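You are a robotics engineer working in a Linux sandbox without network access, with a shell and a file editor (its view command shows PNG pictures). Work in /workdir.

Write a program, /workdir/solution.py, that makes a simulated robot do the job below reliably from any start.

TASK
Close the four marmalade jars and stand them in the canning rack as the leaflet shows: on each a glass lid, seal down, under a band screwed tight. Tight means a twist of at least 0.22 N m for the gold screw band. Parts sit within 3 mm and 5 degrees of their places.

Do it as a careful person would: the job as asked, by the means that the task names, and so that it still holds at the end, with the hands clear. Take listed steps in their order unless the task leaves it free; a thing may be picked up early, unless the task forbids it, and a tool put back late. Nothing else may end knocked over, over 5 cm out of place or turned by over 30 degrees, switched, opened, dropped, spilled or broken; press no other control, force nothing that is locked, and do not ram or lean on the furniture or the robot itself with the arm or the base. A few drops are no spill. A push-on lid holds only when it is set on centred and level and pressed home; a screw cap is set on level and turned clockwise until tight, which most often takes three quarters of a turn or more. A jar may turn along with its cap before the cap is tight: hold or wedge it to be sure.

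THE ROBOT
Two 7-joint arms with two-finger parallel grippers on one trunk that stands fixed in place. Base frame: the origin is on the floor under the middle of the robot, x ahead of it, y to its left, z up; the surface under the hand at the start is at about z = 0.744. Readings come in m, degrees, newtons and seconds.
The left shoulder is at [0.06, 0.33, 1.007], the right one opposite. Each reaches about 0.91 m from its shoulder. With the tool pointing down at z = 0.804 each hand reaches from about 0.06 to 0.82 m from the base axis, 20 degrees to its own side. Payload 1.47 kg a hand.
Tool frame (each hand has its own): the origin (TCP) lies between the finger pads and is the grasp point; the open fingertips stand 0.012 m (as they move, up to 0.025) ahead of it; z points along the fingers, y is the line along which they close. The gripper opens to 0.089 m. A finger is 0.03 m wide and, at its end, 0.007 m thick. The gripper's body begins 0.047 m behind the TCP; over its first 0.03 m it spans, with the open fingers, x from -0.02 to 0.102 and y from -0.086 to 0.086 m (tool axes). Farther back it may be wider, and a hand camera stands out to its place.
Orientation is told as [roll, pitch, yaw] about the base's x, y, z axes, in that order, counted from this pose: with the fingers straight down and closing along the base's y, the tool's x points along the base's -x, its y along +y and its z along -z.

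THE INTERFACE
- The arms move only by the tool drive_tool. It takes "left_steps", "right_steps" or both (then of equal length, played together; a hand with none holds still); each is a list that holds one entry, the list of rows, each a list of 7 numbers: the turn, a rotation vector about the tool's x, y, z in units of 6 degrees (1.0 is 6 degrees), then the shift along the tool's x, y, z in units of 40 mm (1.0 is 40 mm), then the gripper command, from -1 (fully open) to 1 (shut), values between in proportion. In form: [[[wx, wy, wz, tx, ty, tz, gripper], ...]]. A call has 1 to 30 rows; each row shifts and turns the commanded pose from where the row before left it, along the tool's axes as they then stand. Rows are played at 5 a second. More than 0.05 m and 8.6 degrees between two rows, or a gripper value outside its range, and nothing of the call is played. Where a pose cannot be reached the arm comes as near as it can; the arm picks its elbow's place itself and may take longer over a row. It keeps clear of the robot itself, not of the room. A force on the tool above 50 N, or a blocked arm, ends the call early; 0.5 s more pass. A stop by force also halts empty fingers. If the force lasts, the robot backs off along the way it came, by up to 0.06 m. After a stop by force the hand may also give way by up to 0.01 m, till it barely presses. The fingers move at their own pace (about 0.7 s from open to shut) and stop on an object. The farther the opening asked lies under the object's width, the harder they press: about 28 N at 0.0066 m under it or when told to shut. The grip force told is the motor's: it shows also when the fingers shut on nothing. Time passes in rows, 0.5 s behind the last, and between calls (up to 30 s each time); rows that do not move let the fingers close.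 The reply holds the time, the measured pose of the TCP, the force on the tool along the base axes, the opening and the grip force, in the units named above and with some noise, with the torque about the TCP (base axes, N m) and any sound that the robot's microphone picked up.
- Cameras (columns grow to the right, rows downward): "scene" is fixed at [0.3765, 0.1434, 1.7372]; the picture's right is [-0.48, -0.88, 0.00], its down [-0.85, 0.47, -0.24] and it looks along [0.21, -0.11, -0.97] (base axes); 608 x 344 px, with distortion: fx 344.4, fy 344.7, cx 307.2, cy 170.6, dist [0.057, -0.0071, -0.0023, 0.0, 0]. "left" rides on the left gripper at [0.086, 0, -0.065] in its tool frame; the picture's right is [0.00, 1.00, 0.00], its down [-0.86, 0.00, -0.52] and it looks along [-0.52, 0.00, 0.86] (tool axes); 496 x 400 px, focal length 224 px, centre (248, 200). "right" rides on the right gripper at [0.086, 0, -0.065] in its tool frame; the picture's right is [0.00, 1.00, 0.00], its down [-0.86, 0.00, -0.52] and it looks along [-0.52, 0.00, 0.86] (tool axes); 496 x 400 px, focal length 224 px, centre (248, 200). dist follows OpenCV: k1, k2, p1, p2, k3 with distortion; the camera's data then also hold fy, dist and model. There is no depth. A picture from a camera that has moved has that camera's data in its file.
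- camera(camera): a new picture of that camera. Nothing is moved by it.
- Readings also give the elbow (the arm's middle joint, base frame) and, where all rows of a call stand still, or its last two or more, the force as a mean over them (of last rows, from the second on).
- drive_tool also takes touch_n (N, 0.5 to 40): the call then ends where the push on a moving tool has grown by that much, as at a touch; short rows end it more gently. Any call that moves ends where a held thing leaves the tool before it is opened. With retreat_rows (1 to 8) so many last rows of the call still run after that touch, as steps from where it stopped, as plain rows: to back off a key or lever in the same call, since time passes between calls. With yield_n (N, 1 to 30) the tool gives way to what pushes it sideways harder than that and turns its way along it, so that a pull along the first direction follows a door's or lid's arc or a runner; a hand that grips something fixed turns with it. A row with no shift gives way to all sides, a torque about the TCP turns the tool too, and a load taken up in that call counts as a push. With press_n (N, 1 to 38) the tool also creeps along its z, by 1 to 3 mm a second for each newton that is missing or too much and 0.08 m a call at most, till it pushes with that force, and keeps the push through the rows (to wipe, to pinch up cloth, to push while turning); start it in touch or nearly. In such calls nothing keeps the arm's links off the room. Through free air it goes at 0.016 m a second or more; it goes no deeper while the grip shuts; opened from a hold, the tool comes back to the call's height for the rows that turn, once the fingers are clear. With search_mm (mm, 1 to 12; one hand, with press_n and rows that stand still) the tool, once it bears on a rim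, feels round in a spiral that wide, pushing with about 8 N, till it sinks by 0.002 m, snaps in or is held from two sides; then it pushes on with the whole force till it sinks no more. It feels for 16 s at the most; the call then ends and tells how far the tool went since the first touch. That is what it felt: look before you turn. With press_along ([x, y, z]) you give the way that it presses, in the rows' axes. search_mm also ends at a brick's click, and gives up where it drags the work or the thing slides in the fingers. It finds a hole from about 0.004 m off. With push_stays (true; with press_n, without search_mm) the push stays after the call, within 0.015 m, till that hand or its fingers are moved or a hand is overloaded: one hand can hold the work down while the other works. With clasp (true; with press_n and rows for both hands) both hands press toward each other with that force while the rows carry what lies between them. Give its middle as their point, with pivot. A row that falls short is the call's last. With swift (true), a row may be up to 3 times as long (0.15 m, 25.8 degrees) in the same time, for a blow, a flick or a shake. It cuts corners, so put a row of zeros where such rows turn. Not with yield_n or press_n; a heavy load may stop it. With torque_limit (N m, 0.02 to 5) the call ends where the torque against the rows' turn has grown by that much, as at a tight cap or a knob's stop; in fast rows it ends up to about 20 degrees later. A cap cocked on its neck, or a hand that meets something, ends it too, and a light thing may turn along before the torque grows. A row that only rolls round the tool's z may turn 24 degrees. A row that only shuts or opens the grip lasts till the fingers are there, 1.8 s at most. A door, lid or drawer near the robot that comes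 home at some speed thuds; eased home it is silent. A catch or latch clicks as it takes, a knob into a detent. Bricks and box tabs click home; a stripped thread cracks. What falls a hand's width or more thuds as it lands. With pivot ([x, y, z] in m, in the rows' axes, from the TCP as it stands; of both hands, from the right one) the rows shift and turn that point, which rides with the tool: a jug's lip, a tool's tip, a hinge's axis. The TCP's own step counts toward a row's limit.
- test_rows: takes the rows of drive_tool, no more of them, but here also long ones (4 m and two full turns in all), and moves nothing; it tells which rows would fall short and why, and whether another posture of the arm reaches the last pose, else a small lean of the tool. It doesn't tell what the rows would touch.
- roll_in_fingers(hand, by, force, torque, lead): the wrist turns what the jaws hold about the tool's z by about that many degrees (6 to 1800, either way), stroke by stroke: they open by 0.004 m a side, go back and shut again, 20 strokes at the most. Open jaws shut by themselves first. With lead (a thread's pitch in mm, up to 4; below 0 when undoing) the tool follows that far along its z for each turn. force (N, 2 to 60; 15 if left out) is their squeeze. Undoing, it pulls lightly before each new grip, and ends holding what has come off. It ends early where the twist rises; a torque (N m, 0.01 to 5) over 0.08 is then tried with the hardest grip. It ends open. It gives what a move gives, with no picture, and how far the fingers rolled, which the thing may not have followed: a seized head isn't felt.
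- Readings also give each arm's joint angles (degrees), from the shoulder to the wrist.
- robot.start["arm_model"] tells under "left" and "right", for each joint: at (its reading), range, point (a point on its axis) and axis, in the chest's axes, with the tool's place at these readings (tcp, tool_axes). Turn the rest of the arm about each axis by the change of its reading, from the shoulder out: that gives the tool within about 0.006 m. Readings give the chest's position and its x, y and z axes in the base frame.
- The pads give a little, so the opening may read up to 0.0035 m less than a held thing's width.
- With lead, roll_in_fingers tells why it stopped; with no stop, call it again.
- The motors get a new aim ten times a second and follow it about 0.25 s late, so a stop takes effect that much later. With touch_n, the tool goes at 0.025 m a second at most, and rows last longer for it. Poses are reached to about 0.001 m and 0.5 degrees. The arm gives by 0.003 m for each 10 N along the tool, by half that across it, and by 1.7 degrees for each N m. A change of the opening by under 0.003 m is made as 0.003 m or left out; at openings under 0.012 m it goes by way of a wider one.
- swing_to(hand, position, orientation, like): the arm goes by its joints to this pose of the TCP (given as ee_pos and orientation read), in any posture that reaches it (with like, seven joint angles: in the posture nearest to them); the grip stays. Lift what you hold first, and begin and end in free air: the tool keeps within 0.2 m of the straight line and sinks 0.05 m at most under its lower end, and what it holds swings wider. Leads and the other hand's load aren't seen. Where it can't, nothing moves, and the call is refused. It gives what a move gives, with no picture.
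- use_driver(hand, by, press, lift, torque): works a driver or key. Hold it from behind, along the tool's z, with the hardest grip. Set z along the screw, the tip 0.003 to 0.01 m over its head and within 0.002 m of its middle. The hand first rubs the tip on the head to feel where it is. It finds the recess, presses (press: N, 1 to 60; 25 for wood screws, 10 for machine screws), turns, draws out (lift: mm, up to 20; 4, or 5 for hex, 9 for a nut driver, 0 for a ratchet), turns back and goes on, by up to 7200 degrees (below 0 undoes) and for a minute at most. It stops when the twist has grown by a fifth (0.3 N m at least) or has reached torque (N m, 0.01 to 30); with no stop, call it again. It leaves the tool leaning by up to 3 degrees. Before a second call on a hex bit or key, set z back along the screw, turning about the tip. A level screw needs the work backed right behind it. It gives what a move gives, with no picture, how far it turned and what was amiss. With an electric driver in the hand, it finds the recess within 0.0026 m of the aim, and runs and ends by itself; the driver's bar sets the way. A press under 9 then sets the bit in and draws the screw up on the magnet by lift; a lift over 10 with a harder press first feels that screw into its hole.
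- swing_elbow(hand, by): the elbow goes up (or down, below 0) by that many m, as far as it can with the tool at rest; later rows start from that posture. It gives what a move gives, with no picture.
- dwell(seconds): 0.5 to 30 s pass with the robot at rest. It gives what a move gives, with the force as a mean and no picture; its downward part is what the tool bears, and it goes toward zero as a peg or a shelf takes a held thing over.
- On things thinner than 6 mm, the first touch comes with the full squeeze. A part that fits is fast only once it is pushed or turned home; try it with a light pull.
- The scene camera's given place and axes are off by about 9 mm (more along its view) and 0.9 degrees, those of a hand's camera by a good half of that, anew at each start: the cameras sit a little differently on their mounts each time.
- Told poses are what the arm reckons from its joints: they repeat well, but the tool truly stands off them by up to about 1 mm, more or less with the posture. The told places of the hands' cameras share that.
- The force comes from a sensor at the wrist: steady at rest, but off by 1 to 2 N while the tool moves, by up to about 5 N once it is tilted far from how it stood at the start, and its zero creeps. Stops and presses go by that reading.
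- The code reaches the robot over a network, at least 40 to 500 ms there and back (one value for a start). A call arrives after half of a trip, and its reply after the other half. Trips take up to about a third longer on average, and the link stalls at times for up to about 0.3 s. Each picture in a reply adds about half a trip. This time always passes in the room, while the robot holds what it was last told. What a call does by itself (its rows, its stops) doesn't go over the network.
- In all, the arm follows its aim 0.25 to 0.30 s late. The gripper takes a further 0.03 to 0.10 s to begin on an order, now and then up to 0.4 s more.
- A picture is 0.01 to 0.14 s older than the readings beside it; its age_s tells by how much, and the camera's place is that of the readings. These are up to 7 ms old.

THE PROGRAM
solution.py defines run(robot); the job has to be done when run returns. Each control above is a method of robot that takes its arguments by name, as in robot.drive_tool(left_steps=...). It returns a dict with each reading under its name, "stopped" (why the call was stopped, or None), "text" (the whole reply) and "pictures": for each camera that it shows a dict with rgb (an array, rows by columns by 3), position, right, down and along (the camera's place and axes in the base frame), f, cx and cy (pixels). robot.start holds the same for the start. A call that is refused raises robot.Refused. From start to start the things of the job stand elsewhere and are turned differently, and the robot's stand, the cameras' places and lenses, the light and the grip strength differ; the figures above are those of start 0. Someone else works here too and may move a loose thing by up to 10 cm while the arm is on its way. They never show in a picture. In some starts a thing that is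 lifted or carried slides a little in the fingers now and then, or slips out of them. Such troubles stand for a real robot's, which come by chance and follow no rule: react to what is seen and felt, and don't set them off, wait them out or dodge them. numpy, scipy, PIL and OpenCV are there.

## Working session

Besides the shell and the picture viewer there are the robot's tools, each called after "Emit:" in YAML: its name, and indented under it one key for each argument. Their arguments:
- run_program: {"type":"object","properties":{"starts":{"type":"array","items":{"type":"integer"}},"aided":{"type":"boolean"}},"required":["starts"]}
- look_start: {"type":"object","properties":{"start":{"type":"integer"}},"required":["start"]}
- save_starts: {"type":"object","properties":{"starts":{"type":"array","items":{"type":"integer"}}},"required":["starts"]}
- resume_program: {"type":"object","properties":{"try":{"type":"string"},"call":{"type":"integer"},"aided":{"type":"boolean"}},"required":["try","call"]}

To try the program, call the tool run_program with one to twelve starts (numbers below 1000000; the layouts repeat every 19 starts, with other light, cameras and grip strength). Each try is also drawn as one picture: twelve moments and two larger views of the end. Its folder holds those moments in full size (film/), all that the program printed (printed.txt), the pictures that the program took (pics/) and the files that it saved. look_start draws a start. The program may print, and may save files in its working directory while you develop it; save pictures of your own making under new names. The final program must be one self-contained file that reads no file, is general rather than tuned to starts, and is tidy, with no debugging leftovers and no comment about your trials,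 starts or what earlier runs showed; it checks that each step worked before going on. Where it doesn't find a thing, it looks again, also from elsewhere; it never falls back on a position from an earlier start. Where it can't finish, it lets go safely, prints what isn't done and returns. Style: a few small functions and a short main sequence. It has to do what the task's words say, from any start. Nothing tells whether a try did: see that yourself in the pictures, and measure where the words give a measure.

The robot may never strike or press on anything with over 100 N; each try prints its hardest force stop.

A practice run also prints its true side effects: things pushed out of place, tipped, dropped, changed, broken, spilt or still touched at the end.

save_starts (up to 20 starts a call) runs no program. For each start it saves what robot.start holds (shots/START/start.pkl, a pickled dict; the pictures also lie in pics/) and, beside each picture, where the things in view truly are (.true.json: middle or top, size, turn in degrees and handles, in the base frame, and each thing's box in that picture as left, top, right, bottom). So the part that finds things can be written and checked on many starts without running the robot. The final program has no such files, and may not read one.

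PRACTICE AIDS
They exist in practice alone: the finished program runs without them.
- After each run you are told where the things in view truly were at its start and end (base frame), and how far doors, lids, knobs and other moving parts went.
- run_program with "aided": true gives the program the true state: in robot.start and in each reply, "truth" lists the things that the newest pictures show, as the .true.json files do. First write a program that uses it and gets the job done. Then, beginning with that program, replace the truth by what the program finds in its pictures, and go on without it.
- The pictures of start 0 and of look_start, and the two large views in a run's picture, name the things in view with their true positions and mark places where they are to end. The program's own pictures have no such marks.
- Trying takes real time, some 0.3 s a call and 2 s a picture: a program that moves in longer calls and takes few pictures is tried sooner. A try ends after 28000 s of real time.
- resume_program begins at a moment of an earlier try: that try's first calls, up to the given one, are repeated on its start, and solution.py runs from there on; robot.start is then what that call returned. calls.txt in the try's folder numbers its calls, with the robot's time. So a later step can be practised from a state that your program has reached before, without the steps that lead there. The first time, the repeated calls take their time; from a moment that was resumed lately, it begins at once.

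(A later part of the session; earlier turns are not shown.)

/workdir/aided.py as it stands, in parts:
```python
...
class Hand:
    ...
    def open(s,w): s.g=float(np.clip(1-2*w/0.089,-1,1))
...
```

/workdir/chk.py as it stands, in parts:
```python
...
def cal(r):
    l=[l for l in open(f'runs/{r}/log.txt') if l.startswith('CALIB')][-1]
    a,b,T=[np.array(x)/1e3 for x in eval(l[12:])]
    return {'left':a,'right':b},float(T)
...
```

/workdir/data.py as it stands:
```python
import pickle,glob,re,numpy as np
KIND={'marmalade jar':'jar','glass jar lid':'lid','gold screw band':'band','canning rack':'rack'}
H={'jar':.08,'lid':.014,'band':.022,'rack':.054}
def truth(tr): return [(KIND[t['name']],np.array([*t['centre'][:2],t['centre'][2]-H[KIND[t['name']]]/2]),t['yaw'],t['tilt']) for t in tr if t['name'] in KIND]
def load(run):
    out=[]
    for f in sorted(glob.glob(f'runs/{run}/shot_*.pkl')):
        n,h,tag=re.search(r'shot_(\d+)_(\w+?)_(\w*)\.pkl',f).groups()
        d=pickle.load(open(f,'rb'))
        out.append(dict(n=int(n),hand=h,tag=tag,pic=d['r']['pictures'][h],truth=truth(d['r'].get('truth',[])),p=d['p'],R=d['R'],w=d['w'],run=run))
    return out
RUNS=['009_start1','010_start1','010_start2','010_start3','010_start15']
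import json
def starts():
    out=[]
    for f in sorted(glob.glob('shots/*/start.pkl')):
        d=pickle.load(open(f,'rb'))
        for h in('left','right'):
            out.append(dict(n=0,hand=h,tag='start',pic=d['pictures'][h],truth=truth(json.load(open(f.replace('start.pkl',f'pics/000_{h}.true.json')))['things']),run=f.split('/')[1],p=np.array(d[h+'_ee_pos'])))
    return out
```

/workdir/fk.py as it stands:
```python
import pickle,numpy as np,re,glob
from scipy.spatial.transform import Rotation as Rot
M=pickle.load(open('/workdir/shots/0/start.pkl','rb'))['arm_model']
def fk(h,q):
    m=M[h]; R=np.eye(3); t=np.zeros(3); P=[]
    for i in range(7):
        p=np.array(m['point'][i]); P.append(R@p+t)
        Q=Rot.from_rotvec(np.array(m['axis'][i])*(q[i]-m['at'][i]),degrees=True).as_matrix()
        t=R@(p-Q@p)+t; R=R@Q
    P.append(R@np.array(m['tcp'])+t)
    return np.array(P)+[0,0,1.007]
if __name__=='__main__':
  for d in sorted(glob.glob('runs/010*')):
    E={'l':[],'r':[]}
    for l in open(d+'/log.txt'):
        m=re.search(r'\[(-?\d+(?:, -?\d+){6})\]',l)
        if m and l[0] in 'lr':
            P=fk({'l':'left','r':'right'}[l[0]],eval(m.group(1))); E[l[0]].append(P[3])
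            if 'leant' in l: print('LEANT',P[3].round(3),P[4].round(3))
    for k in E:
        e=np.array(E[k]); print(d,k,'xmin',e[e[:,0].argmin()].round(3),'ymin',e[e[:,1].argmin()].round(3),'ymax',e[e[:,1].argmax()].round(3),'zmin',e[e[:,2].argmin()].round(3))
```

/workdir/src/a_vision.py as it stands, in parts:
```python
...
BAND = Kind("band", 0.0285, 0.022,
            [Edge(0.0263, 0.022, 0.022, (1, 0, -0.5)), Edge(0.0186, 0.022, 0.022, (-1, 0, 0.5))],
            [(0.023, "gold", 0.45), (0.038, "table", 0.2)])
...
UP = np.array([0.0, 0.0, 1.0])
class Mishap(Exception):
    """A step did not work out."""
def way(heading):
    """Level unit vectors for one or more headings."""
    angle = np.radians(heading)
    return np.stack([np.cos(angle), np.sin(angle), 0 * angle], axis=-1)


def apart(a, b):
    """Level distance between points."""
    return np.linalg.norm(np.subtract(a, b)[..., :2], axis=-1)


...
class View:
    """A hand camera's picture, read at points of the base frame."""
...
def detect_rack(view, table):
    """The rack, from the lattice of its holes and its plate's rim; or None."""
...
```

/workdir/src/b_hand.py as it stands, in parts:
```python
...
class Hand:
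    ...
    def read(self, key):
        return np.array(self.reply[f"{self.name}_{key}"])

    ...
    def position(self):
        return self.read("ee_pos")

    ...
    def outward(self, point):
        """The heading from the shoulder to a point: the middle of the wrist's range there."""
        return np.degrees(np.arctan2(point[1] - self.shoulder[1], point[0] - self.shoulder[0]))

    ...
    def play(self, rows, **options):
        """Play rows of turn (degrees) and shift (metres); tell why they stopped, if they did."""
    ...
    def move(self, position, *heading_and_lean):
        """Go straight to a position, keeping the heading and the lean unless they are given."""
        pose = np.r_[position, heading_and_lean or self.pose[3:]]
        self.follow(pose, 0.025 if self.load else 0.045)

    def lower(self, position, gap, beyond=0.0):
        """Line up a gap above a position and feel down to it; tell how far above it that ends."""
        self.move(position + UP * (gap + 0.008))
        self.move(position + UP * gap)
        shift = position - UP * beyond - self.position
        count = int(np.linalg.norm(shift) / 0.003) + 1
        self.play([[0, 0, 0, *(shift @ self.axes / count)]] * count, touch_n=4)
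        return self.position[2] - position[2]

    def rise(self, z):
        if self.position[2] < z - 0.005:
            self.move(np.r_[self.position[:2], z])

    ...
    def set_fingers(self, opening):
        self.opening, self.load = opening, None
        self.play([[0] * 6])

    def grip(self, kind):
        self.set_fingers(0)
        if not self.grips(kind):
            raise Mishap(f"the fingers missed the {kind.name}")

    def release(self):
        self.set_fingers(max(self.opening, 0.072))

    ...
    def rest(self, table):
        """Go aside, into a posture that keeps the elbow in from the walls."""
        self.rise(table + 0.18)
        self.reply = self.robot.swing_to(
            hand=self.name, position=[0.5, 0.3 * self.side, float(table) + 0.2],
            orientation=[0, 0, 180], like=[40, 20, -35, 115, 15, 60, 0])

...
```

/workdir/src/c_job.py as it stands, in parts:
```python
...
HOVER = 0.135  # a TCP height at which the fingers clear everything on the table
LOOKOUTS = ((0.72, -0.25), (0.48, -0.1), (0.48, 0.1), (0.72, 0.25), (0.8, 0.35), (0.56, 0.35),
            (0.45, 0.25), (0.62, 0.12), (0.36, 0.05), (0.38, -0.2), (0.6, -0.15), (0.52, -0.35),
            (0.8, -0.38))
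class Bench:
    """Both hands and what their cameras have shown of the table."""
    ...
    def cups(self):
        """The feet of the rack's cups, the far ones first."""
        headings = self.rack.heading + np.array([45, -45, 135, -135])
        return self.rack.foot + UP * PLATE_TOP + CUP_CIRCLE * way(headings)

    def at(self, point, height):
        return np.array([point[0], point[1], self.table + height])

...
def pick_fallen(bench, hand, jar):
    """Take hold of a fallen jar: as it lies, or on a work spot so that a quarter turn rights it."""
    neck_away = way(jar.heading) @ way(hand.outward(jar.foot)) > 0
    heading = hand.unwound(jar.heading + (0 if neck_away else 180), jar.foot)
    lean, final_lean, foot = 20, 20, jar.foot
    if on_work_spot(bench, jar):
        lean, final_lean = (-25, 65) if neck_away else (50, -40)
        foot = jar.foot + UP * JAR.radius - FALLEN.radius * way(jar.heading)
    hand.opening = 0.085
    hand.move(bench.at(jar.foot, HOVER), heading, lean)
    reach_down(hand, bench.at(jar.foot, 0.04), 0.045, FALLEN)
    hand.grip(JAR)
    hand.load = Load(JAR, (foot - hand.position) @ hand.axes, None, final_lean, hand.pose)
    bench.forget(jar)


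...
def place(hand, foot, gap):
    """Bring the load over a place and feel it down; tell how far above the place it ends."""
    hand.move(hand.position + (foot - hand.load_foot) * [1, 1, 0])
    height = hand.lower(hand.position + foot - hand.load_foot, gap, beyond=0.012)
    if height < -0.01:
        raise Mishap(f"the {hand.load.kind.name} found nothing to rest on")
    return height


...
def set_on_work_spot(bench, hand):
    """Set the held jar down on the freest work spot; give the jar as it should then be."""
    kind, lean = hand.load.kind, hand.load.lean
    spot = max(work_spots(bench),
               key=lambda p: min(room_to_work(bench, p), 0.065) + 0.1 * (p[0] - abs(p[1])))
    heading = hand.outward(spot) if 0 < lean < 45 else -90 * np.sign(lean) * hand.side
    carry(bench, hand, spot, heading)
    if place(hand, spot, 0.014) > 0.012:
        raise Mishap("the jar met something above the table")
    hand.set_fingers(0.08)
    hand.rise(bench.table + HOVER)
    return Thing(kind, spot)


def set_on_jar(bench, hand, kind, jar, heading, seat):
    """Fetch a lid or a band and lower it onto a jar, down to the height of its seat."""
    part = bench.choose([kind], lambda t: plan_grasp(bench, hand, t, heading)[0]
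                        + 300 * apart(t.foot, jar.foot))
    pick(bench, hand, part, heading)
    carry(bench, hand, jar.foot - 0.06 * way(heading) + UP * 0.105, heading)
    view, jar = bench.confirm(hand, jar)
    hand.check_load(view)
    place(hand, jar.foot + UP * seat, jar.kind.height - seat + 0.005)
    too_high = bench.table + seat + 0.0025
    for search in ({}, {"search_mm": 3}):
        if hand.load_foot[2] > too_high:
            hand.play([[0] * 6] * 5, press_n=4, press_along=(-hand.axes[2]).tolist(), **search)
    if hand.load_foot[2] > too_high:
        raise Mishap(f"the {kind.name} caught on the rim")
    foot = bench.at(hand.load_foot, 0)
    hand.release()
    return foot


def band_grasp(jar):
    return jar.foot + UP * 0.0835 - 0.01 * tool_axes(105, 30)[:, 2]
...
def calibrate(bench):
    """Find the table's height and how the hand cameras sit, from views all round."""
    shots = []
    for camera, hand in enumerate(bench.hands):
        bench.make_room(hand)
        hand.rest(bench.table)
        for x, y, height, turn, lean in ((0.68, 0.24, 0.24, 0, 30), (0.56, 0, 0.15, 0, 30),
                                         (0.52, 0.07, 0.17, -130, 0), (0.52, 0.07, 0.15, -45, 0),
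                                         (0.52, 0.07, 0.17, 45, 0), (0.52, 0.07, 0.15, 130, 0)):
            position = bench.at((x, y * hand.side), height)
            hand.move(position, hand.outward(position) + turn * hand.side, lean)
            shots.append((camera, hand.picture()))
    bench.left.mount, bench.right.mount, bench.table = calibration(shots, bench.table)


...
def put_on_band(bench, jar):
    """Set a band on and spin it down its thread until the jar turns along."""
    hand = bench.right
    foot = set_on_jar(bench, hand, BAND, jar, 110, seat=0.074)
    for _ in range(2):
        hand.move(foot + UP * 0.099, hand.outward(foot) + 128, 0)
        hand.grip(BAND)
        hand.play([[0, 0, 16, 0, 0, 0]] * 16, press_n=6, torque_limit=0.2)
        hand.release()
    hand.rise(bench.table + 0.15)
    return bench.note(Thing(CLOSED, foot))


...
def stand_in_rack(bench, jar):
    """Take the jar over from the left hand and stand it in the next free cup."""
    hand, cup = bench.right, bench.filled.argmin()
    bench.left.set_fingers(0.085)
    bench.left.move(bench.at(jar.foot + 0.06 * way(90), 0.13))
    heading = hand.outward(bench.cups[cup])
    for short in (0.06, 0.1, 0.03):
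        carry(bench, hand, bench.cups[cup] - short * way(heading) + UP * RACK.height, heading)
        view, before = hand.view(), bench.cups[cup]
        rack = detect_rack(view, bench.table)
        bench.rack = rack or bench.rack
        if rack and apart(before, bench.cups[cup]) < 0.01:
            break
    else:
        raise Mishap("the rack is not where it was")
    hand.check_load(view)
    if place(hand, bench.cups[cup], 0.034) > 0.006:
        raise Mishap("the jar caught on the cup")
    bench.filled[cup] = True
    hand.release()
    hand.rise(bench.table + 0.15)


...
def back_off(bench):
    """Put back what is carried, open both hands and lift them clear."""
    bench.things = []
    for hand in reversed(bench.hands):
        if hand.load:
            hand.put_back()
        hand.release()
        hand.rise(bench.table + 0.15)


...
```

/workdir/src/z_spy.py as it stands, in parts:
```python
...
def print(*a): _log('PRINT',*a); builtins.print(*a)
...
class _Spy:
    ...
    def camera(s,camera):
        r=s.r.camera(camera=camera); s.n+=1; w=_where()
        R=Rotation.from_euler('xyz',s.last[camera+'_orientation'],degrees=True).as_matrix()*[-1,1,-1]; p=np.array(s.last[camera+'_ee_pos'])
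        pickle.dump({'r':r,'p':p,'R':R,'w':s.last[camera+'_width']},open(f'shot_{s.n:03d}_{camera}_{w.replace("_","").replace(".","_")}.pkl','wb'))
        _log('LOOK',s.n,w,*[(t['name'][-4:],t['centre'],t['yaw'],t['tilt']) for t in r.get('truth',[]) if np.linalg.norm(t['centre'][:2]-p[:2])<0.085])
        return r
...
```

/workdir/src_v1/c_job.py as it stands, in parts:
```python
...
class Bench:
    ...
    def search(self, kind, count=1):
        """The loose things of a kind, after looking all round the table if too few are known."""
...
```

```bash
cd /workdir && cat > src/x_exp.py <<'E'

def run(robot):
    robot=_Spy(robot); b=Bench(robot); R=b.right; L=b.left; b.table=.7354; R.opening=0
    L.move(b.at((.405,.1),.10),-90,35)
    def T(tag):
        t=robot.camera(camera='left')['truth']
        builtins.print(tag,R.position,R.read('wrist_force'),*[(x['name'][-4:],x['centre'],x['yaw'],x['tilt']) for x in t if apart(x['centre'],R.position)<.05])
    T('caught')
    R.play([[0]*6]*5,press_n=4); T('press')
    R.play([[0]*6]*5,press_n=4,search_mm=3); T('search')
    foot=b.at(R.position,0); R.release(); T('released')
    for _ in range(2):
        R.move(foot + UP * 0.099, R.outward(foot) + 128, 0); T('moved')
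        R.set_fingers(0); T('grip')
        R.play([[0, 0, 16, 0, 0, 0]] * 16, press_n=6, torque_limit=0.2); T('spun')
        R.release(); T('released')
E
./mk z_spy x_exp
```

```text
(no output)
```

Emit:
resume_program:
  try: "025_start8"
  call: 633
  aided: true

```text
start 8: the program ran to its end; ended at 1060 s after 25 calls; force stops 0; side effects: none; picture: runs/026_start8/film.png
truly, at the start (base frame, m): canning rack middle [0.713, -0.091, 0.763], turned -83.0 degrees; marmalade jar middle [0.781, 0.169, 0.775], turned -72.0 degrees; glass jar lid middle [0.5, -0.064, 0.742], turned -67.0 degrees; marmalade jar middle [0.694, 0.103, 0.775], turned -96.0 degrees; glass jar lid middle [0.607, 0.064, 0.742], turned -87.0 degrees; marmalade jar middle [0.786, -0.271, 0.775], turned -69.0 degrees; glass jar lid middle [0.537, 0.027, 0.742], turned -97.0 degrees; marmalade jar middle [0.755, -0.423, 0.775], turned -83.0 degrees; glass jar lid middle [0.497, 0.13, 0.742], turned -104.0 degrees; gold screw band middle [0.543, -0.136, 0.746], turned -83.0 degrees; gold screw band middle [0.704, -0.272, 0.746], turned -79.0 degrees; gold screw band middle [0.628, -0.394, 0.746], turned -91.0 degrees; gold screw band middle [0.458, -0.183, 0.746], turned -95.0 degrees
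truly, at the end (base frame, m): canning rack middle [0.714, -0.091, 0.763], turned -83.0 degrees; marmalade jar middle [0.767, -0.131, 0.779], turned 125.0 degrees; glass jar lid middle [0.755, -0.038, 0.821], turned 164.0 degrees; marmalade jar middle [0.756, -0.039, 0.779], turned 110.0 degrees; glass jar lid middle [0.607, 0.064, 0.742], turned -87.0 degrees; marmalade jar middle [0.406, 0.006, 0.775], turned -92.0 degrees; glass jar lid middle [0.767, -0.131, 0.821], turned 131.0 degrees; marmalade jar middle [0.755, -0.423, 0.775], turned -83.0 degrees; glass jar lid middle [0.406, 0.005, 0.817], turned -170.0 degrees; gold screw band middle [0.767, -0.131, 0.819], turned 1.0 degrees; gold screw band middle [0.406, 0.006, 0.815], turned 128.0 degrees; gold screw band middle [0.628, -0.394, 0.746], turned -91.0 degrees; gold screw band middle [0.756, -0.039, 0.819], turned 38.0 degrees
caught [4.055e-01 4.000e-04 8.414e-01] [0.4 0.7 0. ] (' jar', [0.405, 0.0, 0.775], -31.0, 0) (' lid', [0.406, 0.0, 0.817], -110.0, 0) ('band', [0.406, 0.0, 0.826], -80.0, 0)
press [4.057e-01 5.000e-04 8.383e-01] [ 0.2  0.2 -0.1] (' jar', [0.406, 0.0, 0.775], -31.0, 0) (' lid', [0.407, 0.0, 0.817], -110.0, 0) ('band', [0.406, 0.0, 0.822], -80.0, 0)
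search [4.070e-01 7.000e-04 8.364e-01] [-1.6 -0.2  2.9] (' jar', [0.407, 0.0, 0.776], -14.0, 0) (' lid', [0.408, 0.0, 0.818], -93.0, 0) ('band', [0.408, 0.0, 0.82], -79.0, 0)
released [ 4.084e-01 -1.000e-04  8.355e-01] [ 0.4  0.5 -0.3] (' jar', [0.407, 0.0, 0.775], -14.0, 0) (' lid', [0.408, 0.0, 0.817], -93.0, 0) ('band', [0.407, 0.0, 0.82], -79.0, 0)
moved [0.4072 0.0009 0.8347] [ 0.3  0.2 -0.2] (' jar', [0.407, 0.0, 0.775], -14.0, 0) (' lid', [0.408, 0.0, 0.817], -93.0, 0) ('band', [0.407, 0.0, 0.82], -79.0, 0)
grip [4.072e-01 7.000e-04 8.347e-01] [0.2 0.  0.1] (' jar', [0.407, 0.0, 0.776], -14.0, 0) (' lid', [0.408, 0.001, 0.818], -93.0, 0) ('band', [0.408, 0.0, 0.82], -80.0, 0)
spun [0.4088 0.0016 0.8321] [ 1.  -0.7  6.6] (' jar', [0.41, 0.001, 0.776], -34.0, 0) (' lid', [0.41, 0.001, 0.818], -113.0, 0) ('band', [0.41, 0.001, 0.818], 24.0, 0)
released [0.4089 0.0015 0.8321] [ 0.1  0.6 -0.2] (' jar', [0.41, 0.001, 0.775], -35.0, 0) (' lid', [0.411, 0.001, 0.817], -113.0, 0) ('band', [0.41, 0.001, 0.817], 24.0, 0)
moved [ 0.4049 -0.0009  0.831 ] [0.3 0.4 0. ] (' jar', [0.41, 0.001, 0.775], -35.0, 0) (' lid', [0.411, 0.001, 0.817], -113.0, 0) ('band', [0.41, 0.001, 0.817], 24.0, 0)
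grip [ 4.050e-01 -4.000e-04  8.315e-01] [0.  0.  2.6] (' jar', [0.41, -0.001, 0.775], -34.0, 0) (' lid', [0.41, -0.002, 0.817], -113.0, 0) ('band', [0.41, -0.001, 0.817], 24.0, 0)
spun [0.4058 0.0016 0.8292] [0.7 2.6 2.9] (' jar', [0.406, 0.006, 0.776], -92.0, 0) (' lid', [0.406, 0.005, 0.817], -170.0, 0) ('band', [0.406, 0.006, 0.815], 128.0, 0)
released [ 4.049e-01 -6.000e-04  8.269e-01] [ 0.5  0.2 -0.3] (' jar', [0.406, 0.006, 0.775], -92.0, 0) (' lid', [0.406, 0.005, 0.817], -170.0, 0) ('band', [0.406, 0.006, 0.815], 128.0, 0)
```

```bash
cd /workdir && export OMP_NUM_THREADS=1 && cat > t7.py <<'E'
from chk import *
for r in [g[5:] for a in sys.argv[1:] for g in sorted(glob.glob(f'runs/{a}*'))]:
    S=load(r); L=open(f'runs/{r}/log.txt').read().split('\n'); M,T=cal(r)
    t=S[-1]['truth']; J=[p for k,p,*_ in t if k=='band']; R=[p for k,p,*_ in t if k=='rack']
    E=[];G=[]
    for s in S:
        if s['tag'].endswith('standinrack') or 'lowerintocup' in s['tag']:
            j=[p for k,p,*_ in s['truth'] if k=='jar' and p[2]>T+.03]; rk=[p for k,p,*_ in s['truth'] if k=='rack']
            d=detect_rack(View(s['pic'],M['right']),T)
            if j: E.append((j[0]-s['p'])@s['R']*1e3)
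            if d and rk: G.append((d.foot-rk[0])[:2]*1e3)
    if len(J)==4 and E: print(r,((np.mean(J,0)-R[0])[:2]*1e3).round(1),'load',np.mean(E,0).round(1),np.std(E,0).round(1),'rack',np.mean(G,0).round(1),np.std(G,0).round(1))
    if r=='025_start8': print(np.round(E,1),np.round(G,1))
E
python3 t7.py 016 019 025
```

```text
016_start0 [0.3 0.5] load [-42.2   0.3  83.1] [0.5 0.2 0.6] rack [-0.5  0.8] [0.3 0.2]
016_start1 [ 0.8 -0.5] load [-40.9   0.2  82.1] [1.2 0.4 0.2] rack [ 0.1 -0.5] [0.1 0.3]
016_start10 [ 0.5 -0.3] load [-41.3   0.2  82.6] [0.7 0.4 0.4] rack [-0.4  0.1] [0.1 0.2]
016_start11 [-117.7  -84.8] load [-41.1   0.6  83.9] [0. 0. 0.] rack [0.2 0.6] [0. 0.]
016_start12 [ 0.  -0.5] load [-41.5  -0.6  82.4] [0.6 0.1 0.3] rack [-0.3 -0.4] [0.2 0.2]
016_start13 [0.5 0.8] load [-42.3   0.5  82.6] [0.6 0.2 1. ] rack [0.9 1. ] [0.2 0.1]
016_start14 [1.  0.5] load [-41.1   1.3  84.2] [0.3 0.4 0.8] rack [-1.3  0.6] [0.3 0.3]
016_start16 [-32.5   5.2] load [-40.7  -0.4  81. ] [0.4 0.2 0.2] rack [ 0.6 -0.2] [0.3 0.2]
016_start17 [-99.  -45.8] load [-41.4  -0.2  84.2] [0. 0. 0.] rack [ 0.4 -0.9] [0. 0.]
016_start18 [0.5 0.8] load [-41.1   0.2  82.9] [0.3 0.5 0.1] rack [ 0.3 -0.3] [0.4 0.3]
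016_start2 [0.5 0. ] load [-41.6  -0.   81.5] [0.6 0.4 0.7] rack [0.4 0.5] [0.3 0.2]
016_start9 [ 0.8 -0.5] load [-41.3  -0.7  82.9] [0.6 0.3 0.7] rack [ 0.2 -1.2] [0.1 0.2]
019_start11 [0.3 0.8] load [-41.4   0.2  84. ] [0.3 0.1 0.6] rack [0.  0.3] [0.2 0.1]
019_start15 [0.8 0. ] load [-41.1   0.1  82.3] [0.3 0.3 0.7] rack [-0.1  0.2] [0.1 0.1]
019_start16 [0.7 0.5] load [-40.9   0.   80.8] [0.6 0.3 0.7] rack [0.9 0.6] [0.1 0.4]
019_start17 [ 0.5 -0.3] load [-41.6  -0.2  83.1] [0.7 0.4 0.5] rack [ 0.5 -0.3] [0.1 0.2]
025_start18 [1. 0.] load [-41.    0.3  83.3] [0.2 0.3 0.6] rack [ 0.1 -0.1] [0.4 0.5]
025_start4 [-0.2  0.3] load [-41.9  -0.3  81.6] [0.8 0.2 0.4] rack [-0.2  0.4] [0.1 0.2]
025_start8 [0.5 0.5] load [-40.4   0.9  83.5] [0.7 0.2 1.4] rack [-0.5  0.8] [0.1 0.2]
[[-39.3   1.   86.6]
 [-40.5   0.5  83.2]
 [-39.6   1.1  82.2]
 [-40.8   0.9  83.5]
 [-41.4   0.7  82.9]
 [-40.7   0.9  82.5]] [[-0.4  0.5]
 [-0.6  0.5]
 [-0.4  0.9]
 [-0.4  1.1]
 [-0.7  0.7]
 [-0.6  0.8]]
```

```bash
cd /workdir && cat > t8.py <<'E'
import re,glob,sys,numpy as np
np.set_printoptions(precision=1,suppress=True,linewidth=170)
for kind,key in (('band','band'),('lid',' lid')):
  D=[]
  for r in [g for a in sys.argv[1:] for g in sorted(glob.glob(f'runs/{a}*'))]:
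    L=open(r+'/log.txt').read().split('\n')
    pos=lambda x:np.array(eval(re.search(r'\[.*?\]',x).group(0)))
    for i,l in enumerate(L):
        if l.startswith(f"PLACE ('{kind}'"):
            h=float(re.search(r'float64\((.*?)\)',l).group(1)); A=[np.array(eval(a)) for a in re.findall(r'\[.*?\]',l)]
            k=max(n for n in range(i) if L[n].startswith('LOOK'))
            tr={a:np.array(eval(v)) for a,v in re.findall(r"\('(....)', (\[.*?\])",L[k]) if eval(v)[2]>.765}
            if ' jar' not in tr or key not in tr: continue
            j=tr[' jar']; e=(tr[key]-pos(L[k-1])+pos(L[i-1])-j)*1e3; aim=A[0]-j*1e3
            D.append([h,*e[:2],*aim[:2],*A[1][:2],*(e-aim-A[1])[:2],*((tr[' lid']-j)*1e3)[:2]*(kind=='band')])
  D=np.array(D); c=D[:,0]>2
  print(kind,len(D),'h, total, aim, servo, load, lidoff'); print(D[c]); print(D[~c].mean(0),D[~c].std(0),sep='\n'); print(np.sort(np.hypot(*D[~c,1:3].T))[-8:])
E
python3 t8.py 016 019 025
```

```text
band 71 h, total, aim, servo, load, lidoff
[[ 4.8  1.6  0.4  1.2  0.   0.7  0.  -0.3  0.4  1.   0. ]
 [ 4.6  1.1  0.9  2.   1.1 -0.3  0.3 -0.6 -0.5  1.   0. ]
 [ 4.5  0.5 -0.6 -0.1  0.8  0.  -0.4  0.6 -1.   0.   0. ]
 [ 4.9  1.6  2.2 -0.2  1.8  0.5  0.5  1.3 -0.1  0.   1. ]
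 [ 5.   0.4  2.3  0.1  1.6  0.4  0.8 -0.1 -0.1  0.   1. ]
 [ 4.9  0.2  1.7  1.2  0.6  0.1  0.2 -1.1  0.9  0.   0. ]
 [ 4.8  0.9  1.7  0.5  1.7  0.  -0.2  0.4  0.2  0.   1. ]
 [ 4.8  1.2  1.9  0.5  1.2  0.2  0.2  0.5  0.5  0.   1. ]
 [ 4.7  0.   0.1 -0.1  0.6  0.4 -0.1 -0.3 -0.4  0.   0. ]
 [ 3.9  0.5  2.4  0.7  0.9  0.3  1.1 -0.5  0.4  1.   0. ]
 [ 5.   0.6  1.6  1.4  1.4 -0.  -0.4 -0.8  0.6  1.   1. ]
 [ 5.2  0.6  1.9  0.3  1.4  0.4  0.6 -0.1 -0.1  0.   1. ]
 [ 4.9  0.8  0.3  0.5 -0.1  0.3 -0.  -0.   0.4  1.   0. ]]
[-0.1  0.   0.6  0.3  0.6 -0.1  0.  -0.2 -0.   0.2  0.3]
[0.4 0.8 0.7 0.7 0.5 0.5 0.6 0.5 0.5 0.6 0.6]
[1.9 2.  2.  2.1 2.1 2.4 2.4 2.5]
lid 71 h, total, aim, servo, load, lidoff
[]
[ 0.3  0.2  0.4  0.   0.4  0.2 -0.3 -0.   0.3  0.   0. ]
[0.6 0.5 0.6 0.5 0.4 0.3 0.3 0.5 0.6 0.  0. ]
[1.4 1.4 1.4 1.4 1.5 1.5 1.5 1.9]
```

```bash
cd /workdir && python3 - <<'E'
import json,numpy as np,re
from fk import *
for i in range(19):
    t=json.load(open(f'/workdir/shots/{i}/pics/000_scene.true.json'))['things']
    r=[x for x in t if x['name']=='canning rack'][0]; d=pickle.load(open(f'shots/{i}/start.pkl','rb'))
    print(i,r['centre'][:2],r['yaw'],round(r['centre'][1]-.8*np.tan(np.radians(r['yaw']+90))+.589,2),d['left_elbow'][:2],set(x['name'] for x in t)-{'canning rack','marmalade jar','glass jar lid','gold screw band'})
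for l in open('runs/025_start8/log.txt').read().split('\n')[812:830]:
    if l[:2]=='l ' and 'move' in l: q=eval(re.search(r'\[(-?\d+(?:, -?\d+){6})\]',l).group(0)); print(l[36:62],q,re.search(r' ey (\S+)',l).group(1),fk('left',q)[3].round(3),'leant' in l)
E
```

```text
0 [0.706, -0.036] -96.0 0.64 [0.0731, 0.3408] set()
1 [0.709, -0.073] -99.0 0.64 [0.0589, 0.3641] set()
2 [0.691, 0.004] -89.0 0.58 [0.0489, 0.4589] set()
3 [0.683, -0.048] -85.0 0.47 [0.061, 0.3598] set()
4 [0.654, -0.016] -92.0 0.6 [0.0532, 0.4511] set()
5 [0.674, -0.013] -93.0 0.62 [0.0581, 0.3471] set()
6 [0.71, -0.045] -96.0 0.63 [0.065, 0.4311] set()
7 [0.697, -0.007] -93.0 0.62 [0.0159, 0.3862] set()
8 [0.713, -0.091] -83.0 0.4 [0.0709, 0.3429] set()
9 [0.69, 0.023] -96.0 0.7 [0.0832, 0.4499] set()
10 [0.665, -0.023] -89.0 0.55 [0.0679, 0.4199] set()
11 [0.694, -0.012] -97.0 0.68 [0.0243, 0.4331] set()
12 [0.682, 0.009] -95.0 0.67 [0.0711, 0.416] set()
13 [0.697, -0.041] -91.0 0.56 [0.0671, 0.423] set()
14 [0.724, -0.065] -82.0 0.41 [0.0741, 0.413] set()
15 [0.74, -0.055] -88.0 0.51 [0.064, 0.356] set()
16 [0.68, -0.015] -90.0 0.57 [0.0782, 0.4691] set()
17 [0.656, -0.007] -89.0 0.57 [0.0769, 0.3331] set()
18 [0.728, -0.102] -99.0 0.61 [0.1089, 0.306] set()
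 [0.4443, 0.1192, 0.9552]  [34, -22, -6, 153, -5, 19, 4] 0.37 [0.012 0.369 1.298] False
 [0.6808, 0.2537, 0.9563]  [24, 14, -17, 114, 9, 23, -6] 0.3 [0.175 0.295 1.279] False
 [0.7597, 0.3498, 0.9549]  [15, 28, -19, 94, 17, 30, -11] 0.3 [0.24  0.3   1.242] False
 [0.5195, 0.3471, 0.9549]  [17, -18, -21, 149, -17, 19, 13] 0.36 [0.023 0.361 1.301] False
 [0.4106, 0.2574, 0.9548]  [23, -43, -14, 166, -20, 27, 14] 0.41 [-0.085  0.405  1.256] True
 [0.5825, 0.1333, 0.9556]  [39, 2, -18, 130, 2, 19, -1] 0.31 [0.117 0.305 1.298] True
```

```bash
cd /workdir && python3 - <<'E'
def sub(f,*pairs):
    s=open(f).read()
    for a,b in pairs:
        assert s.count(a)==1,(a,s.count(a))
        s=s.replace(a,b)
    open(f,'w').write(s)
sub('src/b_hand.py',
('''    def lower(self, position, gap, beyond=0.0):
        """Line up a gap above a position and feel down to it; tell how far above it that ends."""
        self.move(position + UP * (gap + 0.008))
        self.move(position + UP * gap)
''','''    def line_up(self, position, *heading_and_lean):
        """Move exactly: a second, short move from above takes up the arm's slack."""
        self.move(position + UP * 0.008, *heading_and_lean)
        self.move(position, *heading_and_lean)

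    def lower(self, position, gap, beyond=0.0):
        """Line up a gap above a position and feel down to it; tell how far above it that ends."""
        self.line_up(position + UP * gap)
'''),
('like=[40, 20, -35, 115, 15, 60, 0]','like=[90, 15, -90, 125, 15, 60, 0]'))
sub('src/c_job.py',
('''LOOKOUTS = ((0.72, -0.25), (0.48, -0.1), (0.48, 0.1), (0.72, 0.25), (0.8, 0.35), (0.56, 0.35),
            (0.45, 0.25),''','''LOOKOUTS = ((0.72, -0.25), (0.48, -0.1), (0.52, 0.1), (0.72, 0.25), (0.8, 0.35), (0.58, 0.35),
            (0.52, 0.24),'''),
('''    hand.move(hand.position + (foot - hand.load_foot) * [1, 1, 0])
    height = hand.lower(hand.position + foot - hand.load_foot, gap, beyond=0.012)
''','''    position = hand.position + foot - hand.load_foot
    hand.move(np.r_[position[:2], max(hand.position[2], position[2] + gap)])
    height = hand.lower(position, gap, beyond=0.012)
'''),
('''    hand.set_fingers(0.08)
    hand.rise(bench.table + HOVER)
''','''    hand.set_fingers(0.08)
    hand.rest(bench.table)
'''),
('''    hand.opening = 0.085
    hand.move(bench.at(jar.foot, HOVER), heading, lean)
''','''    hand.rest(bench.table)
    hand.opening = 0.085
    hand.move(bench.at(jar.foot, HOVER), heading, lean)
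'''),
('hand.play([[0] * 6] * 5, press_n=4','hand.play([[0] * 6] * 15, press_n=4'),
('''        hand.move(foot + UP * 0.099, hand.outward(foot) + 128, 0)
        hand.grip(BAND)
        hand.play([[0, 0, 16, 0, 0, 0]] * 16, press_n=6, torque_limit=0.2)
''','''        hand.line_up(foot + UP * 0.099, hand.outward(foot) + 128, 0)
        hand.grip(BAND)
        hand.play([[0, 0, 16, 0, 0, 0]] * 16, press_n=6, torque_limit=0.2)
        foot = bench.at(hand.position, 0)
'''),
('''    if place(hand, bench.cups[cup], 0.034) > 0.006:
        raise Mishap("the jar caught on the cup")
''','''    nudges = np.vstack([0 * UP, 0.0015 * way(heading + np.array([180, 90, 0, -90]))])
    if all(place(hand, bench.cups[cup] + nudge, 0.034) > 0.006 for nudge in nudges):
        raise Mishap("the jar caught on the cup")
'''),
('''        hand.release()
        hand.rise(bench.table + 0.15)


def attempt''','''        hand.release()
        hand.rest(bench.table)


def attempt'''),
('open both hands and lift them clear','open both hands and take them aside'))
E
./mk z_spy
```

```text
(no output)
```

Emit:
run_program:
  starts: [27,33,22,20]
  aided: true

```text
start 27: the program ran to its end; ended at 925 s after 554 calls; force stops 0; side effects: none; picture: runs/027_start27/film.png
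truly, at the start (base frame, m): canning rack middle [0.713, -0.091, 0.772], turned -83.0 degrees; marmalade jar middle [0.781, 0.169, 0.785], turned -72.0 degrees; glass jar lid middle [0.5, -0.064, 0.752], turned -67.0 degrees; marmalade jar middle [0.694, 0.103, 0.785], turned -96.0 degrees; glass jar lid middle [0.607, 0.064, 0.752], turned -87.0 degrees; marmalade jar middle [0.786, -0.271, 0.785], turned -69.0 degrees; glass jar lid middle [0.537, 0.027, 0.752], turned -97.0 degrees; marmalade jar middle [0.755, -0.423, 0.785], turned -83.0 degrees; glass jar lid middle [0.497, 0.13, 0.752], turned -104.0 degrees; gold screw band middle [0.543, -0.136, 0.756], turned -83.0 degrees; gold screw band middle [0.704, -0.272, 0.756], turned -79.0 degrees; gold screw band middle [0.628, -0.394, 0.756], turned -91.0 degrees; gold screw band middle [0.458, -0.183, 0.756], turned -95.0 degrees
truly, at the end (base frame, m): canning rack middle [0.713, -0.091, 0.772], turned -83.0 degrees; marmalade jar middle [0.767, -0.131, 0.789], turned 114.0 degrees; glass jar lid middle [0.755, -0.038, 0.831], turned 144.0 degrees; marmalade jar middle [0.755, -0.038, 0.789], turned 94.0 degrees; glass jar lid middle [0.671, -0.142, 0.831], turned 142.0 degrees; marmalade jar middle [0.663, -0.051, 0.789], turned -169.0 degrees; glass jar lid middle [0.766, -0.131, 0.831], turned 119.0 degrees; marmalade jar middle [0.672, -0.142, 0.789], turned -171.0 degrees; glass jar lid middle [0.663, -0.05, 0.831], turned 111.0 degrees; gold screw band middle [0.767, -0.131, 0.829], turned 94.0 degrees; gold screw band middle [0.663, -0.051, 0.829], turned 44.0 degrees; gold screw band middle [0.672, -0.142, 0.829], turned 32.0 degrees; gold screw band middle [0.755, -0.038, 0.829], turned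 25.0 degrees
All four jars are closed and stand in the rack.

start 33: the program ran to its end; ended at 972 s after 577 calls; force stops 0; side effects: none; picture: runs/027_start33/film.png
truly, at the start (base frame, m): canning rack middle [0.724, -0.065, 0.76], turned -82.0 degrees; marmalade jar middle [0.73, 0.243, 0.773], turned -79.0 degrees; glass jar lid middle [0.544, -0.002, 0.74], turned -70.0 degrees; marmalade jar middle [0.829, 0.117, 0.773], turned -106.0 degrees; glass jar lid middle [0.731, 0.113, 0.74], turned -83.0 degrees; marmalade jar middle [0.734, -0.255, 0.773], turned -91.0 degrees; glass jar lid middle [0.459, 0.02, 0.74], turned -64.0 degrees; marmalade jar middle [0.757, -0.374, 0.773], turned -90.0 degrees; glass jar lid middle [0.537, 0.194, 0.74], turned -96.0 degrees; gold screw band middle [0.523, -0.118, 0.744], turned -60.0 degrees; gold screw band middle [0.628, -0.246, 0.744], turned -75.0 degrees; gold screw band middle [0.518, -0.301, 0.744], turned -78.0 degrees; gold screw band middle [0.541, -0.201, 0.744], turned -87.0 degrees
truly, at the end (base frame, m): canning rack middle [0.725, -0.065, 0.76], turned -83.0 degrees; marmalade jar middle [0.767, -0.013, 0.777], turned 114.0 degrees; glass jar lid middle [0.767, -0.013, 0.819], turned 150.0 degrees; marmalade jar middle [0.686, -0.117, 0.777], turned 78.0 degrees; glass jar lid middle [0.687, -0.117, 0.819], turned 116.0 degrees; marmalade jar middle [0.779, -0.105, 0.777], turned 165.0 degrees; glass jar lid middle [0.779, -0.105, 0.819], turned 180.0 degrees; marmalade jar middle [0.674, -0.024, 0.777], turned -176.0 degrees; glass jar lid middle [0.674, -0.023, 0.819], turned 132.0 degrees; gold screw band middle [0.767, -0.013, 0.817], turned 69.0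 degrees; gold screw band middle [0.686, -0.117, 0.817], turned 34.0 degrees; gold screw band middle [0.674, -0.024, 0.817], turned 55.0 degrees; gold screw band middle [0.779, -0.105, 0.817], turned 32.0 degrees
close_next_jar: the jar is not where it was
All four jars are closed and stand in the rack.

start 22: the program ran to its end; ended at 933 s after 568 calls; force stops 0; side effects: none; picture: runs/027_start22/film.png
truly, at the start (base frame, m): canning rack middle [0.683, -0.048, 0.76], turned -85.0 degrees; marmalade jar middle [0.779, 0.241, 0.773], turned -73.0 degrees; glass jar lid middle [0.516, -0.006, 0.74], turned -110.0 degrees; marmalade jar middle [0.691, 0.157, 0.773], turned -107.0 degrees; glass jar lid middle [0.566, 0.14, 0.74], turned -106.0 degrees; marmalade jar middle [0.699, -0.222, 0.773], turned -100.0 degrees; glass jar lid middle [0.401, -0.035, 0.74], turned -85.0 degrees; marmalade jar middle [0.712, -0.338, 0.773], turned -84.0 degrees; glass jar lid middle [0.599, 0.21, 0.74], turned -87.0 degrees; gold screw band middle [0.479, -0.086, 0.744], turned -81.0 degrees; gold screw band middle [0.577, -0.219, 0.744], turned -89.0 degrees; gold screw band middle [0.587, -0.3, 0.744], turned -111.0 degrees; gold screw band middle [0.473, -0.227, 0.744], turned -92.0 degrees
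truly, at the end (base frame, m): canning rack middle [0.683, -0.047, 0.76], turned -85.0 degrees; marmalade jar middle [0.641, -0.097, 0.777], turned 111.0 degrees; glass jar lid middle [0.641, -0.097, 0.819], turned 74.0 degrees; marmalade jar middle [0.726, 0.005, 0.777], turned 95.0 degrees; glass jar lid middle [0.726, 0.005, 0.819], turned 122.0 degrees; marmalade jar middle [0.734, -0.09, 0.777], turned 158.0 degrees; glass jar lid middle [0.735, -0.09, 0.819], turned 152.0 degrees; marmalade jar middle [0.632, -0.003, 0.777], turned -173.0 degrees; glass jar lid middle [0.633, -0.004, 0.819], turned 128.0 degrees; gold screw band middle [0.726, 0.005, 0.817], turned 51.0 degrees; gold screw band middle [0.632, -0.003, 0.817], turned 30.0 degrees; gold screw band middle [0.641, -0.097, 0.817], turned 18.0 degrees; gold screw band middle [0.734, -0.09, 0.817], turned 34.0 degrees
close_next_jar: the lid slipped out of the fingers
All four jars are closed and stand in the rack.

start 20: the program ran to its end; ended at 886 s after 527 calls; force stops 0; side effects: none; picture: runs/027_start20/film.png
truly, at the start (base frame, m): canning rack middle [0.709, -0.073, 0.773], turned -99.0 degrees; marmalade jar middle [0.892, 0.177, 0.786], turned -118.0 degrees; glass jar lid middle [0.516, -0.003, 0.753], turned -103.0 degrees; marmalade jar middle [0.77, 0.107, 0.786], turned -125.0 degrees; glass jar lid middle [0.669, 0.104, 0.753], turned -114.0 degrees; marmalade jar middle [0.719, -0.259, 0.786], turned -89.0 degrees; glass jar lid middle [0.569, 0.07, 0.753], turned -85.0 degrees; marmalade jar middle [0.704, -0.354, 0.786], turned -87.0 degrees; glass jar lid middle [0.683, 0.235, 0.753], turned -64.0 degrees; gold screw band middle [0.501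, -0.097, 0.757], turned -102.0 degrees; gold screw band middle [0.611, -0.228, 0.757], turned -107.0 degrees; gold screw band middle [0.59, -0.369, 0.757], turned -89.0 degrees; gold screw band middle [0.476, -0.181, 0.757], turned -85.0 degrees
truly, at the end (base frame, m): canning rack middle [0.708, -0.073, 0.773], turned -99.0 degrees; marmalade jar middle [0.655, -0.111, 0.79], turned 78.0 degrees; glass jar lid middle [0.762, -0.033, 0.832], turned 126.0 degrees; marmalade jar middle [0.762, -0.033, 0.79], turned 72.0 degrees; glass jar lid middle [0.669, -0.02, 0.832], turned 125.0 degrees; marmalade jar middle [0.748, -0.126, 0.79], turned -161.0 degrees; glass jar lid middle [0.748, -0.125, 0.832], turned 125.0 degrees; marmalade jar middle [0.669, -0.019, 0.79], turned -166.0 degrees; glass jar lid middle [0.656, -0.111, 0.832], turned 153.0 degrees; gold screw band middle [0.762, -0.033, 0.83], turned 37.0 degrees; gold screw band middle [0.669, -0.019, 0.83], turned 41.0 degrees; gold screw band middle [0.655, -0.111, 0.83], turned 34.0 degrees; gold screw band middle [0.748, -0.126, 0.83], turned 33.0 degrees
All four jars are closed and stand in the rack.
```

```bash
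cd /workdir && ./S 027 | head -40
```

```text
== 027_start20 ey 0.37 {'jar': (-0.2, 1.1), 'lid': (-0.1, 1.0), 'band': (-0.5, 0.0), 'clos': (0.2, 0.8)}
== 027_start22 ey 0.39 {'jar': (-0.3, 1.2), 'lid': (-0.3, 0.3), 'band': (-0.4, 0.3), 'clos': (-0.7, 0.0)}
    93 l 169.3 put_on_lid.set_on_jar.carry [0.4058, 0.0934, 0.8611] ['heard: thud']
    94 close_next_jar: the lid slipped out of the fingers | l 169.3 put_on_lid.set_on_jar.carry [0.4058, 0.0934, 0.8611] [0.2, 0.3, 89.9]
== 027_start27 ey 0.37 {'jar': (-0.3, 0.2), 'lid': (0.6, 1.8), 'band': (-0.5, 4.6), 'clos': (0.0, 0.4)}
== 027_start33 ey 0.35 {'jar': (-0.1, 0.4), 'lid': (-0.4, 1.0), 'band': (-0.6, 4.9), 'clos': (-0.1, 21.7)}
    128 search  [-0.0001, -0.0023, -0.0003]']
    347 close_next_jar: the jar is not where it was | l 538.5 fetch_jar.pick.confirm [0.8372, 0.1698, 0.8774] [-0.2, 30.0, 164.2]
```

```bash
cd /workdir && ./L 027_start33 125,141 150; grep -n "PLACE ('clos" runs/027_start33/log.txt | cut -c1-60; python3 - <<'E'
import re,collections,glob
for r in sorted(glob.glob('runs/027*')):
    D=collections.defaultdict(float); T=[];cur=[]
    for l in open(f'{r}/log.txt'):
        if l[:2]=='l ': k=l.split()[2]; D[k]=max(D[k],float(re.search(r' ey (\S+)',l).group(1)))
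        if l.startswith('TWIST'): cur.append(float(l.split()[1]))
        if 'stand_in_rack.set_f' in l: T.append(' '.join(f'{(c-cur[0])*100:.0f}' for c in cur[1:])); cur=[]
    print({k[-28:]:v for k,v in D.items() if v>.345}); print(T)
E
grep -m3 "rest \[" runs/027_start22/log.txt | sed -E 's/ F .* ey / ey /'; ./L 027_start22 90,96 200
```

```text
r 207.8 put_on_band.set_on_jar.place.lower [0.3758, 0.0001, 0.8389] [0.1, -0.3, -69.9] F [-0.1, 0.0, 1.0] w 0.0564 [95, 13, -49, 129, 14, 43, -74] sto
PLACE ('band', (4.9), ([3.753e+02, 7.000e-01, 8.071e+02]), ([ 0.4, -0.2,  4.9]))
r 211.4 put_on_band.set_on_jar [0.3754, 0.0002, 0.8365] [0.2, -0.3, -69.9] F [0.1, 0.3, 0.5] w 0.0564 [94, 13, -49, 130, 14, 42, -74]  
r 228.8 put_on_band.set_on_jar [0.3753, -0.0027, 0.8334] [0.4, 0.0, -70.7] F [2.9, 0.9, 3.2] w 0.0564 [91, 12, -45, 131, 13, 41, -72]  ['the right too
r 229.8 put_on_band.set_on_jar.release.set_fingers [0.3741, -0.0026, 0.8314] [0.0, -0.3, -70.7] F [0.2, 0.1, 0.6] w 0.0723 [91, 12, -45, 130, 13, 42, 
r 232.5 put_on_band.line_up.move [0.3756, -0.0019, 0.8411] [0.1, 0.0, -5.1] F [0.5, 0.6, 0.3] w 0.0723 [79, 9, -34, 130, 8, 42, -135]  
r 233.7 put_on_band.line_up.move [0.3756, -0.0022, 0.8316] [0.1, 0.1, -5.6] F [0.4, 0.1, 0.6] w 0.0723 [79, 11, -33, 130, 9, 41, -135]  
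r 235.7 put_on_band.grip.set_fingers [0.3757, -0.0018, 0.8319] [0.1, 0.0, -5.6] F [0.5, 0.7, 0.5] w 0.0567 [79, 11, -33, 130, 9, 41, -135]  
r 239.5 put_on_band [0.3758, -0.0018, 0.8293] [0.0, 0.1, 98.3] F [-1.3, -1.1, 6.1] w 0.0567 [104, 18, -58, 130, 22, 43, 112]  
r 240.9 put_on_band.release.set_fingers [0.3757, -0.0018, 0.8293] [0.0, 0.1, 98.0] F [0.2, 0.4, 0.9] w 0.0717 [104, 18, -58, 130, 22, 43, 112]  
r 244.9 put_on_band.line_up.move [0.3757, -0.0019, 0.8321] [0.1, 0.2, -126.4] F [0.2, 0.6, 0.7] w 0.0717 [81, 11, -36, 130, 10, 41, -15]  
r 248.8 put_on_band.line_up.move [0.3752, -0.0023, 0.8365] [0.2, 0.1, -5.8] F [0.4, 0.0, 0.5] w 0.0717 [68, 9, -22, 130, 5, 41, -132]  
r 250.0 put_on_band.line_up.move [0.376, -0.0013, 0.8325] [0.2, 0.1, -5.8] F [-0.1, -0.1, 0.5] w 0.0717 [67, 10, -21, 130, 6, 41, -132]  
r 251.8 put_on_band.grip.set_fingers [0.3761, -0.0013, 0.8326] [0.1, 0.1, -5.8] F [-0.6, -0.5, 3.3] w 0.0549 [67, 10, -21, 130, 6, 41, -132]  
r 255.7 put_on_band [0.3763, -0.0011, 0.8299] [0.0, 0.2, 98.2] F [0.5, 0.1, 5.2] w 0.0549 [86, 12, -40, 130, 12, 41, 119]  
r 257.1 put_on_band.release.set_fingers [0.3763, -0.0011, 0.8298] [0.0, 0.2, 98.1] F [0.3, 0.2, 0.3] w 0.072 [86, 12, -40, 130, 12, 41, 119]  
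r 258.6 put_on_band.rise.move [0.3762, -0.002, 0.8819] [-0.1, 0.1, 98.1] F [0.2, 0.2, 0.5] w 0.072 [88, 5, -42, 128, 4, 49, 125]  
192:PLACE ('closed jar', np.float64(21.7), array([765. , -13
197:PLACE ('closed jar', np.float64(0.6), array([763.6, -13.
328:PLACE ('closed jar', np.float64(0.1), array([ 777.1, -10
528:PLACE ('closed jar', np.float64(0.1), array([672.1, -25.
666:PLACE ('closed jar', np.float64(-0.1), array([ 683.9, -1
{'_on_work_spot.rest.rise.move': 0.37}
['10 42 52 55 64 64 68 66 74', '26 44 60 64 65 70 65 71 78', '20 31 48 45 38 16 29 31 31 36 41 55 61 68', '12 38 42 52 46 60 60 60 62']
{'_on_work_spot.rest.rise.move': 0.39, 'put_on_lid.set_on_jar.carry': 0.37, 'back_off.rest.rise.move': 0.37, 'ut_on_lid.set_on_jar.confirm': 0.37, 'ick.make_room.rest.rise.move': 0.35}
['16 42 48 66 64 70 66 80', '20 46 60 60 62 62 62 62 74', '27 30 25 14 25 20 22 32 36 46 55 59 60 64 61 4 34 52', '15 38 52 60 64 64 67 67 64']
{'_on_work_spot.rest.rise.move': 0.37}
['14 33 32 21 25 25 28 32 44 42 55 61 66 70 72 12 43', '20 48 53 65 46 50 46 46 50', '40 53 62 74 78', '26 40 42 48 52 62 66 72 78']
{'put_on_lid.set_on_jar.carry': 0.35, 'ut_on_lid.set_on_jar.confirm': 0.35}
['28 38 43 50 64 70 64 74 86', '18 43 57 62 68 76', '26 44 49 50 30 46 28 34 24 17 15 15 13 22 40 20 46 46 50', '19 47 50 53 51 54 67 73 76']
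r 3.5 calibrate.make_room.rest [0.4996, -0.3, 0.9441] [0.0, -0.1, -179.9] ey -0.26 [106, 15, -107, 125, 17, 61, -9]  
l 7.0 calibrate.rest [0.5003, 0.3, 0.9439] [-0.1, 0.1, -179.9] ey 0.26 [106, 15, -107, 125, 17, 61, -9]  
l 35.3 calibrate.make_room.rest [0.4995, 0.2997, 0.9441] [-0.2, 0.1, -180.0] ey 0.26 [107, 15, -107, 125, 17, 61, -9]  
LOOK 22 put_on_lid.set_on_jar.pick.take (' lid', [0.401, -0.035, 0.74], -85.0, 0)
l 166.5 put_on_lid.set_on_jar.pick.take.grip.set_fingers [0.4018, -0.0359, 0.7629] [0.0, 0.1, 88.0] F [-0.1, 0.1, 0.1] w 0.0476 [91, 34, -45, 120, 38, 41, -71]  
SIGHT ('lid', ([-0.5,  0.2, 28.1]), None, None)
l 169.3 put_on_lid.set_on_jar.carry [0.4058, 0.0934, 0.8611] [0.2, 0.3, 89.9] F [0.0, 0.1, -0.3] w 0.0 [110, -2, -76, 137, -3, 44, -54] stopped in row 10 (left hand): the held thing left the tool ['he
PRINT close_next_jar: the lid slipped out of the fingers
r 170.9 back_off.release.set_fingers [0.5006, -0.3002, 0.9336] [-0.1, -0.1, 179.9] F [0.0, 0.6, 0.0] w 0.0888 [104, 14, -104, 126, 16, 59, -9]  
r 171.8 back_off.rest [0.4997, -0.2996, 0.9333] [-0.1, -0.1, 179.9] F [0.2, 0.6, -0.2] w 0.0888 [103, 16, -103, 126, 19, 60, -10]  
```

```bash
cd /workdir && cat > t9.py <<'E'
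import re,glob,sys
for r in [g for a in sys.argv[1:] for g in sorted(glob.glob(f'runs/{a}*'))]:
    cur=[];Y=[];W=[]
    for l in open(f'{r}/log.txt'):
        if l.startswith('TWIST'): cur.append(float(l.split()[1]))
        if 'grip.set_f' in l and ('hold_jar' in l or 'tighten' in l): W.append(re.search(r' w 0.0(\S+)',l).group(1))
        if l.startswith('LOOK') and ('tighten' in l or 'stand_in_rack' in l):
            y={k:float(v) for k,v in re.findall(r"\('(....)', \[.*?\], (\S+),",l)}; j=y.get(' jar',y.get(' lid'))
            Y.append((int((y['band']-j)%360),int(j)))
        if l.startswith("PLACE ('clos") and cur: print(r[5:],' '.join(f'{(c-cur[0])*100:.0f}' for c in cur[1:]),[a for a,b in Y],W); cur=[];Y=[];W=[]
E
python3 t9.py 027
```

```text
027_start20 10 42 52 55 64 64 68 66 74 [328, 325] ['554', '551']
027_start20 26 44 60 64 65 70 65 71 78 [197, 194] ['554', '554']
027_start20 20 31 48 45 38 16 29 31 31 36 41 55 61 68 [211, 208] ['551', '564']
027_start20 12 38 42 52 46 60 60 60 62 [321, 316] ['554', '561']
027_start22 16 42 48 66 64 70 66 80 [320, 316] ['553', '564']
027_start22 20 46 60 60 62 62 62 62 74 [240, 236] ['556', '553']
027_start22 27 30 25 14 25 20 22 32 36 46 55 59 60 64 61 4 34 52 [207, 203, 203] ['556', '564', '568']
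027_start22 15 38 52 60 64 64 67 67 64 [270, 267] ['553', '564']
027_start27 14 33 32 21 25 25 28 32 44 42 55 61 66 70 72 12 43 [294, 291, 291] ['56', '563', '568']
027_start27 20 48 53 65 46 50 46 46 50 [345, 340] ['56', '557']
027_start27 40 53 62 74 78 [217, 213] ['56', '56']
027_start27 26 40 42 48 52 62 66 72 78 [208, 202] ['56', '552']
027_start33 28 38 43 50 64 70 64 74 86 [321, 314] ['561', '561']
027_start33 18 43 57 62 68 76 [230, 227] ['561', '549']
027_start33 26 44 49 50 30 46 28 34 24 17 15 15 13 22 40 20 46 46 50 [234, 231, 231] ['555', '567', '567']
027_start33 19 47 50 53 51 54 67 73 76 [332, 316] ['555', '552']
```

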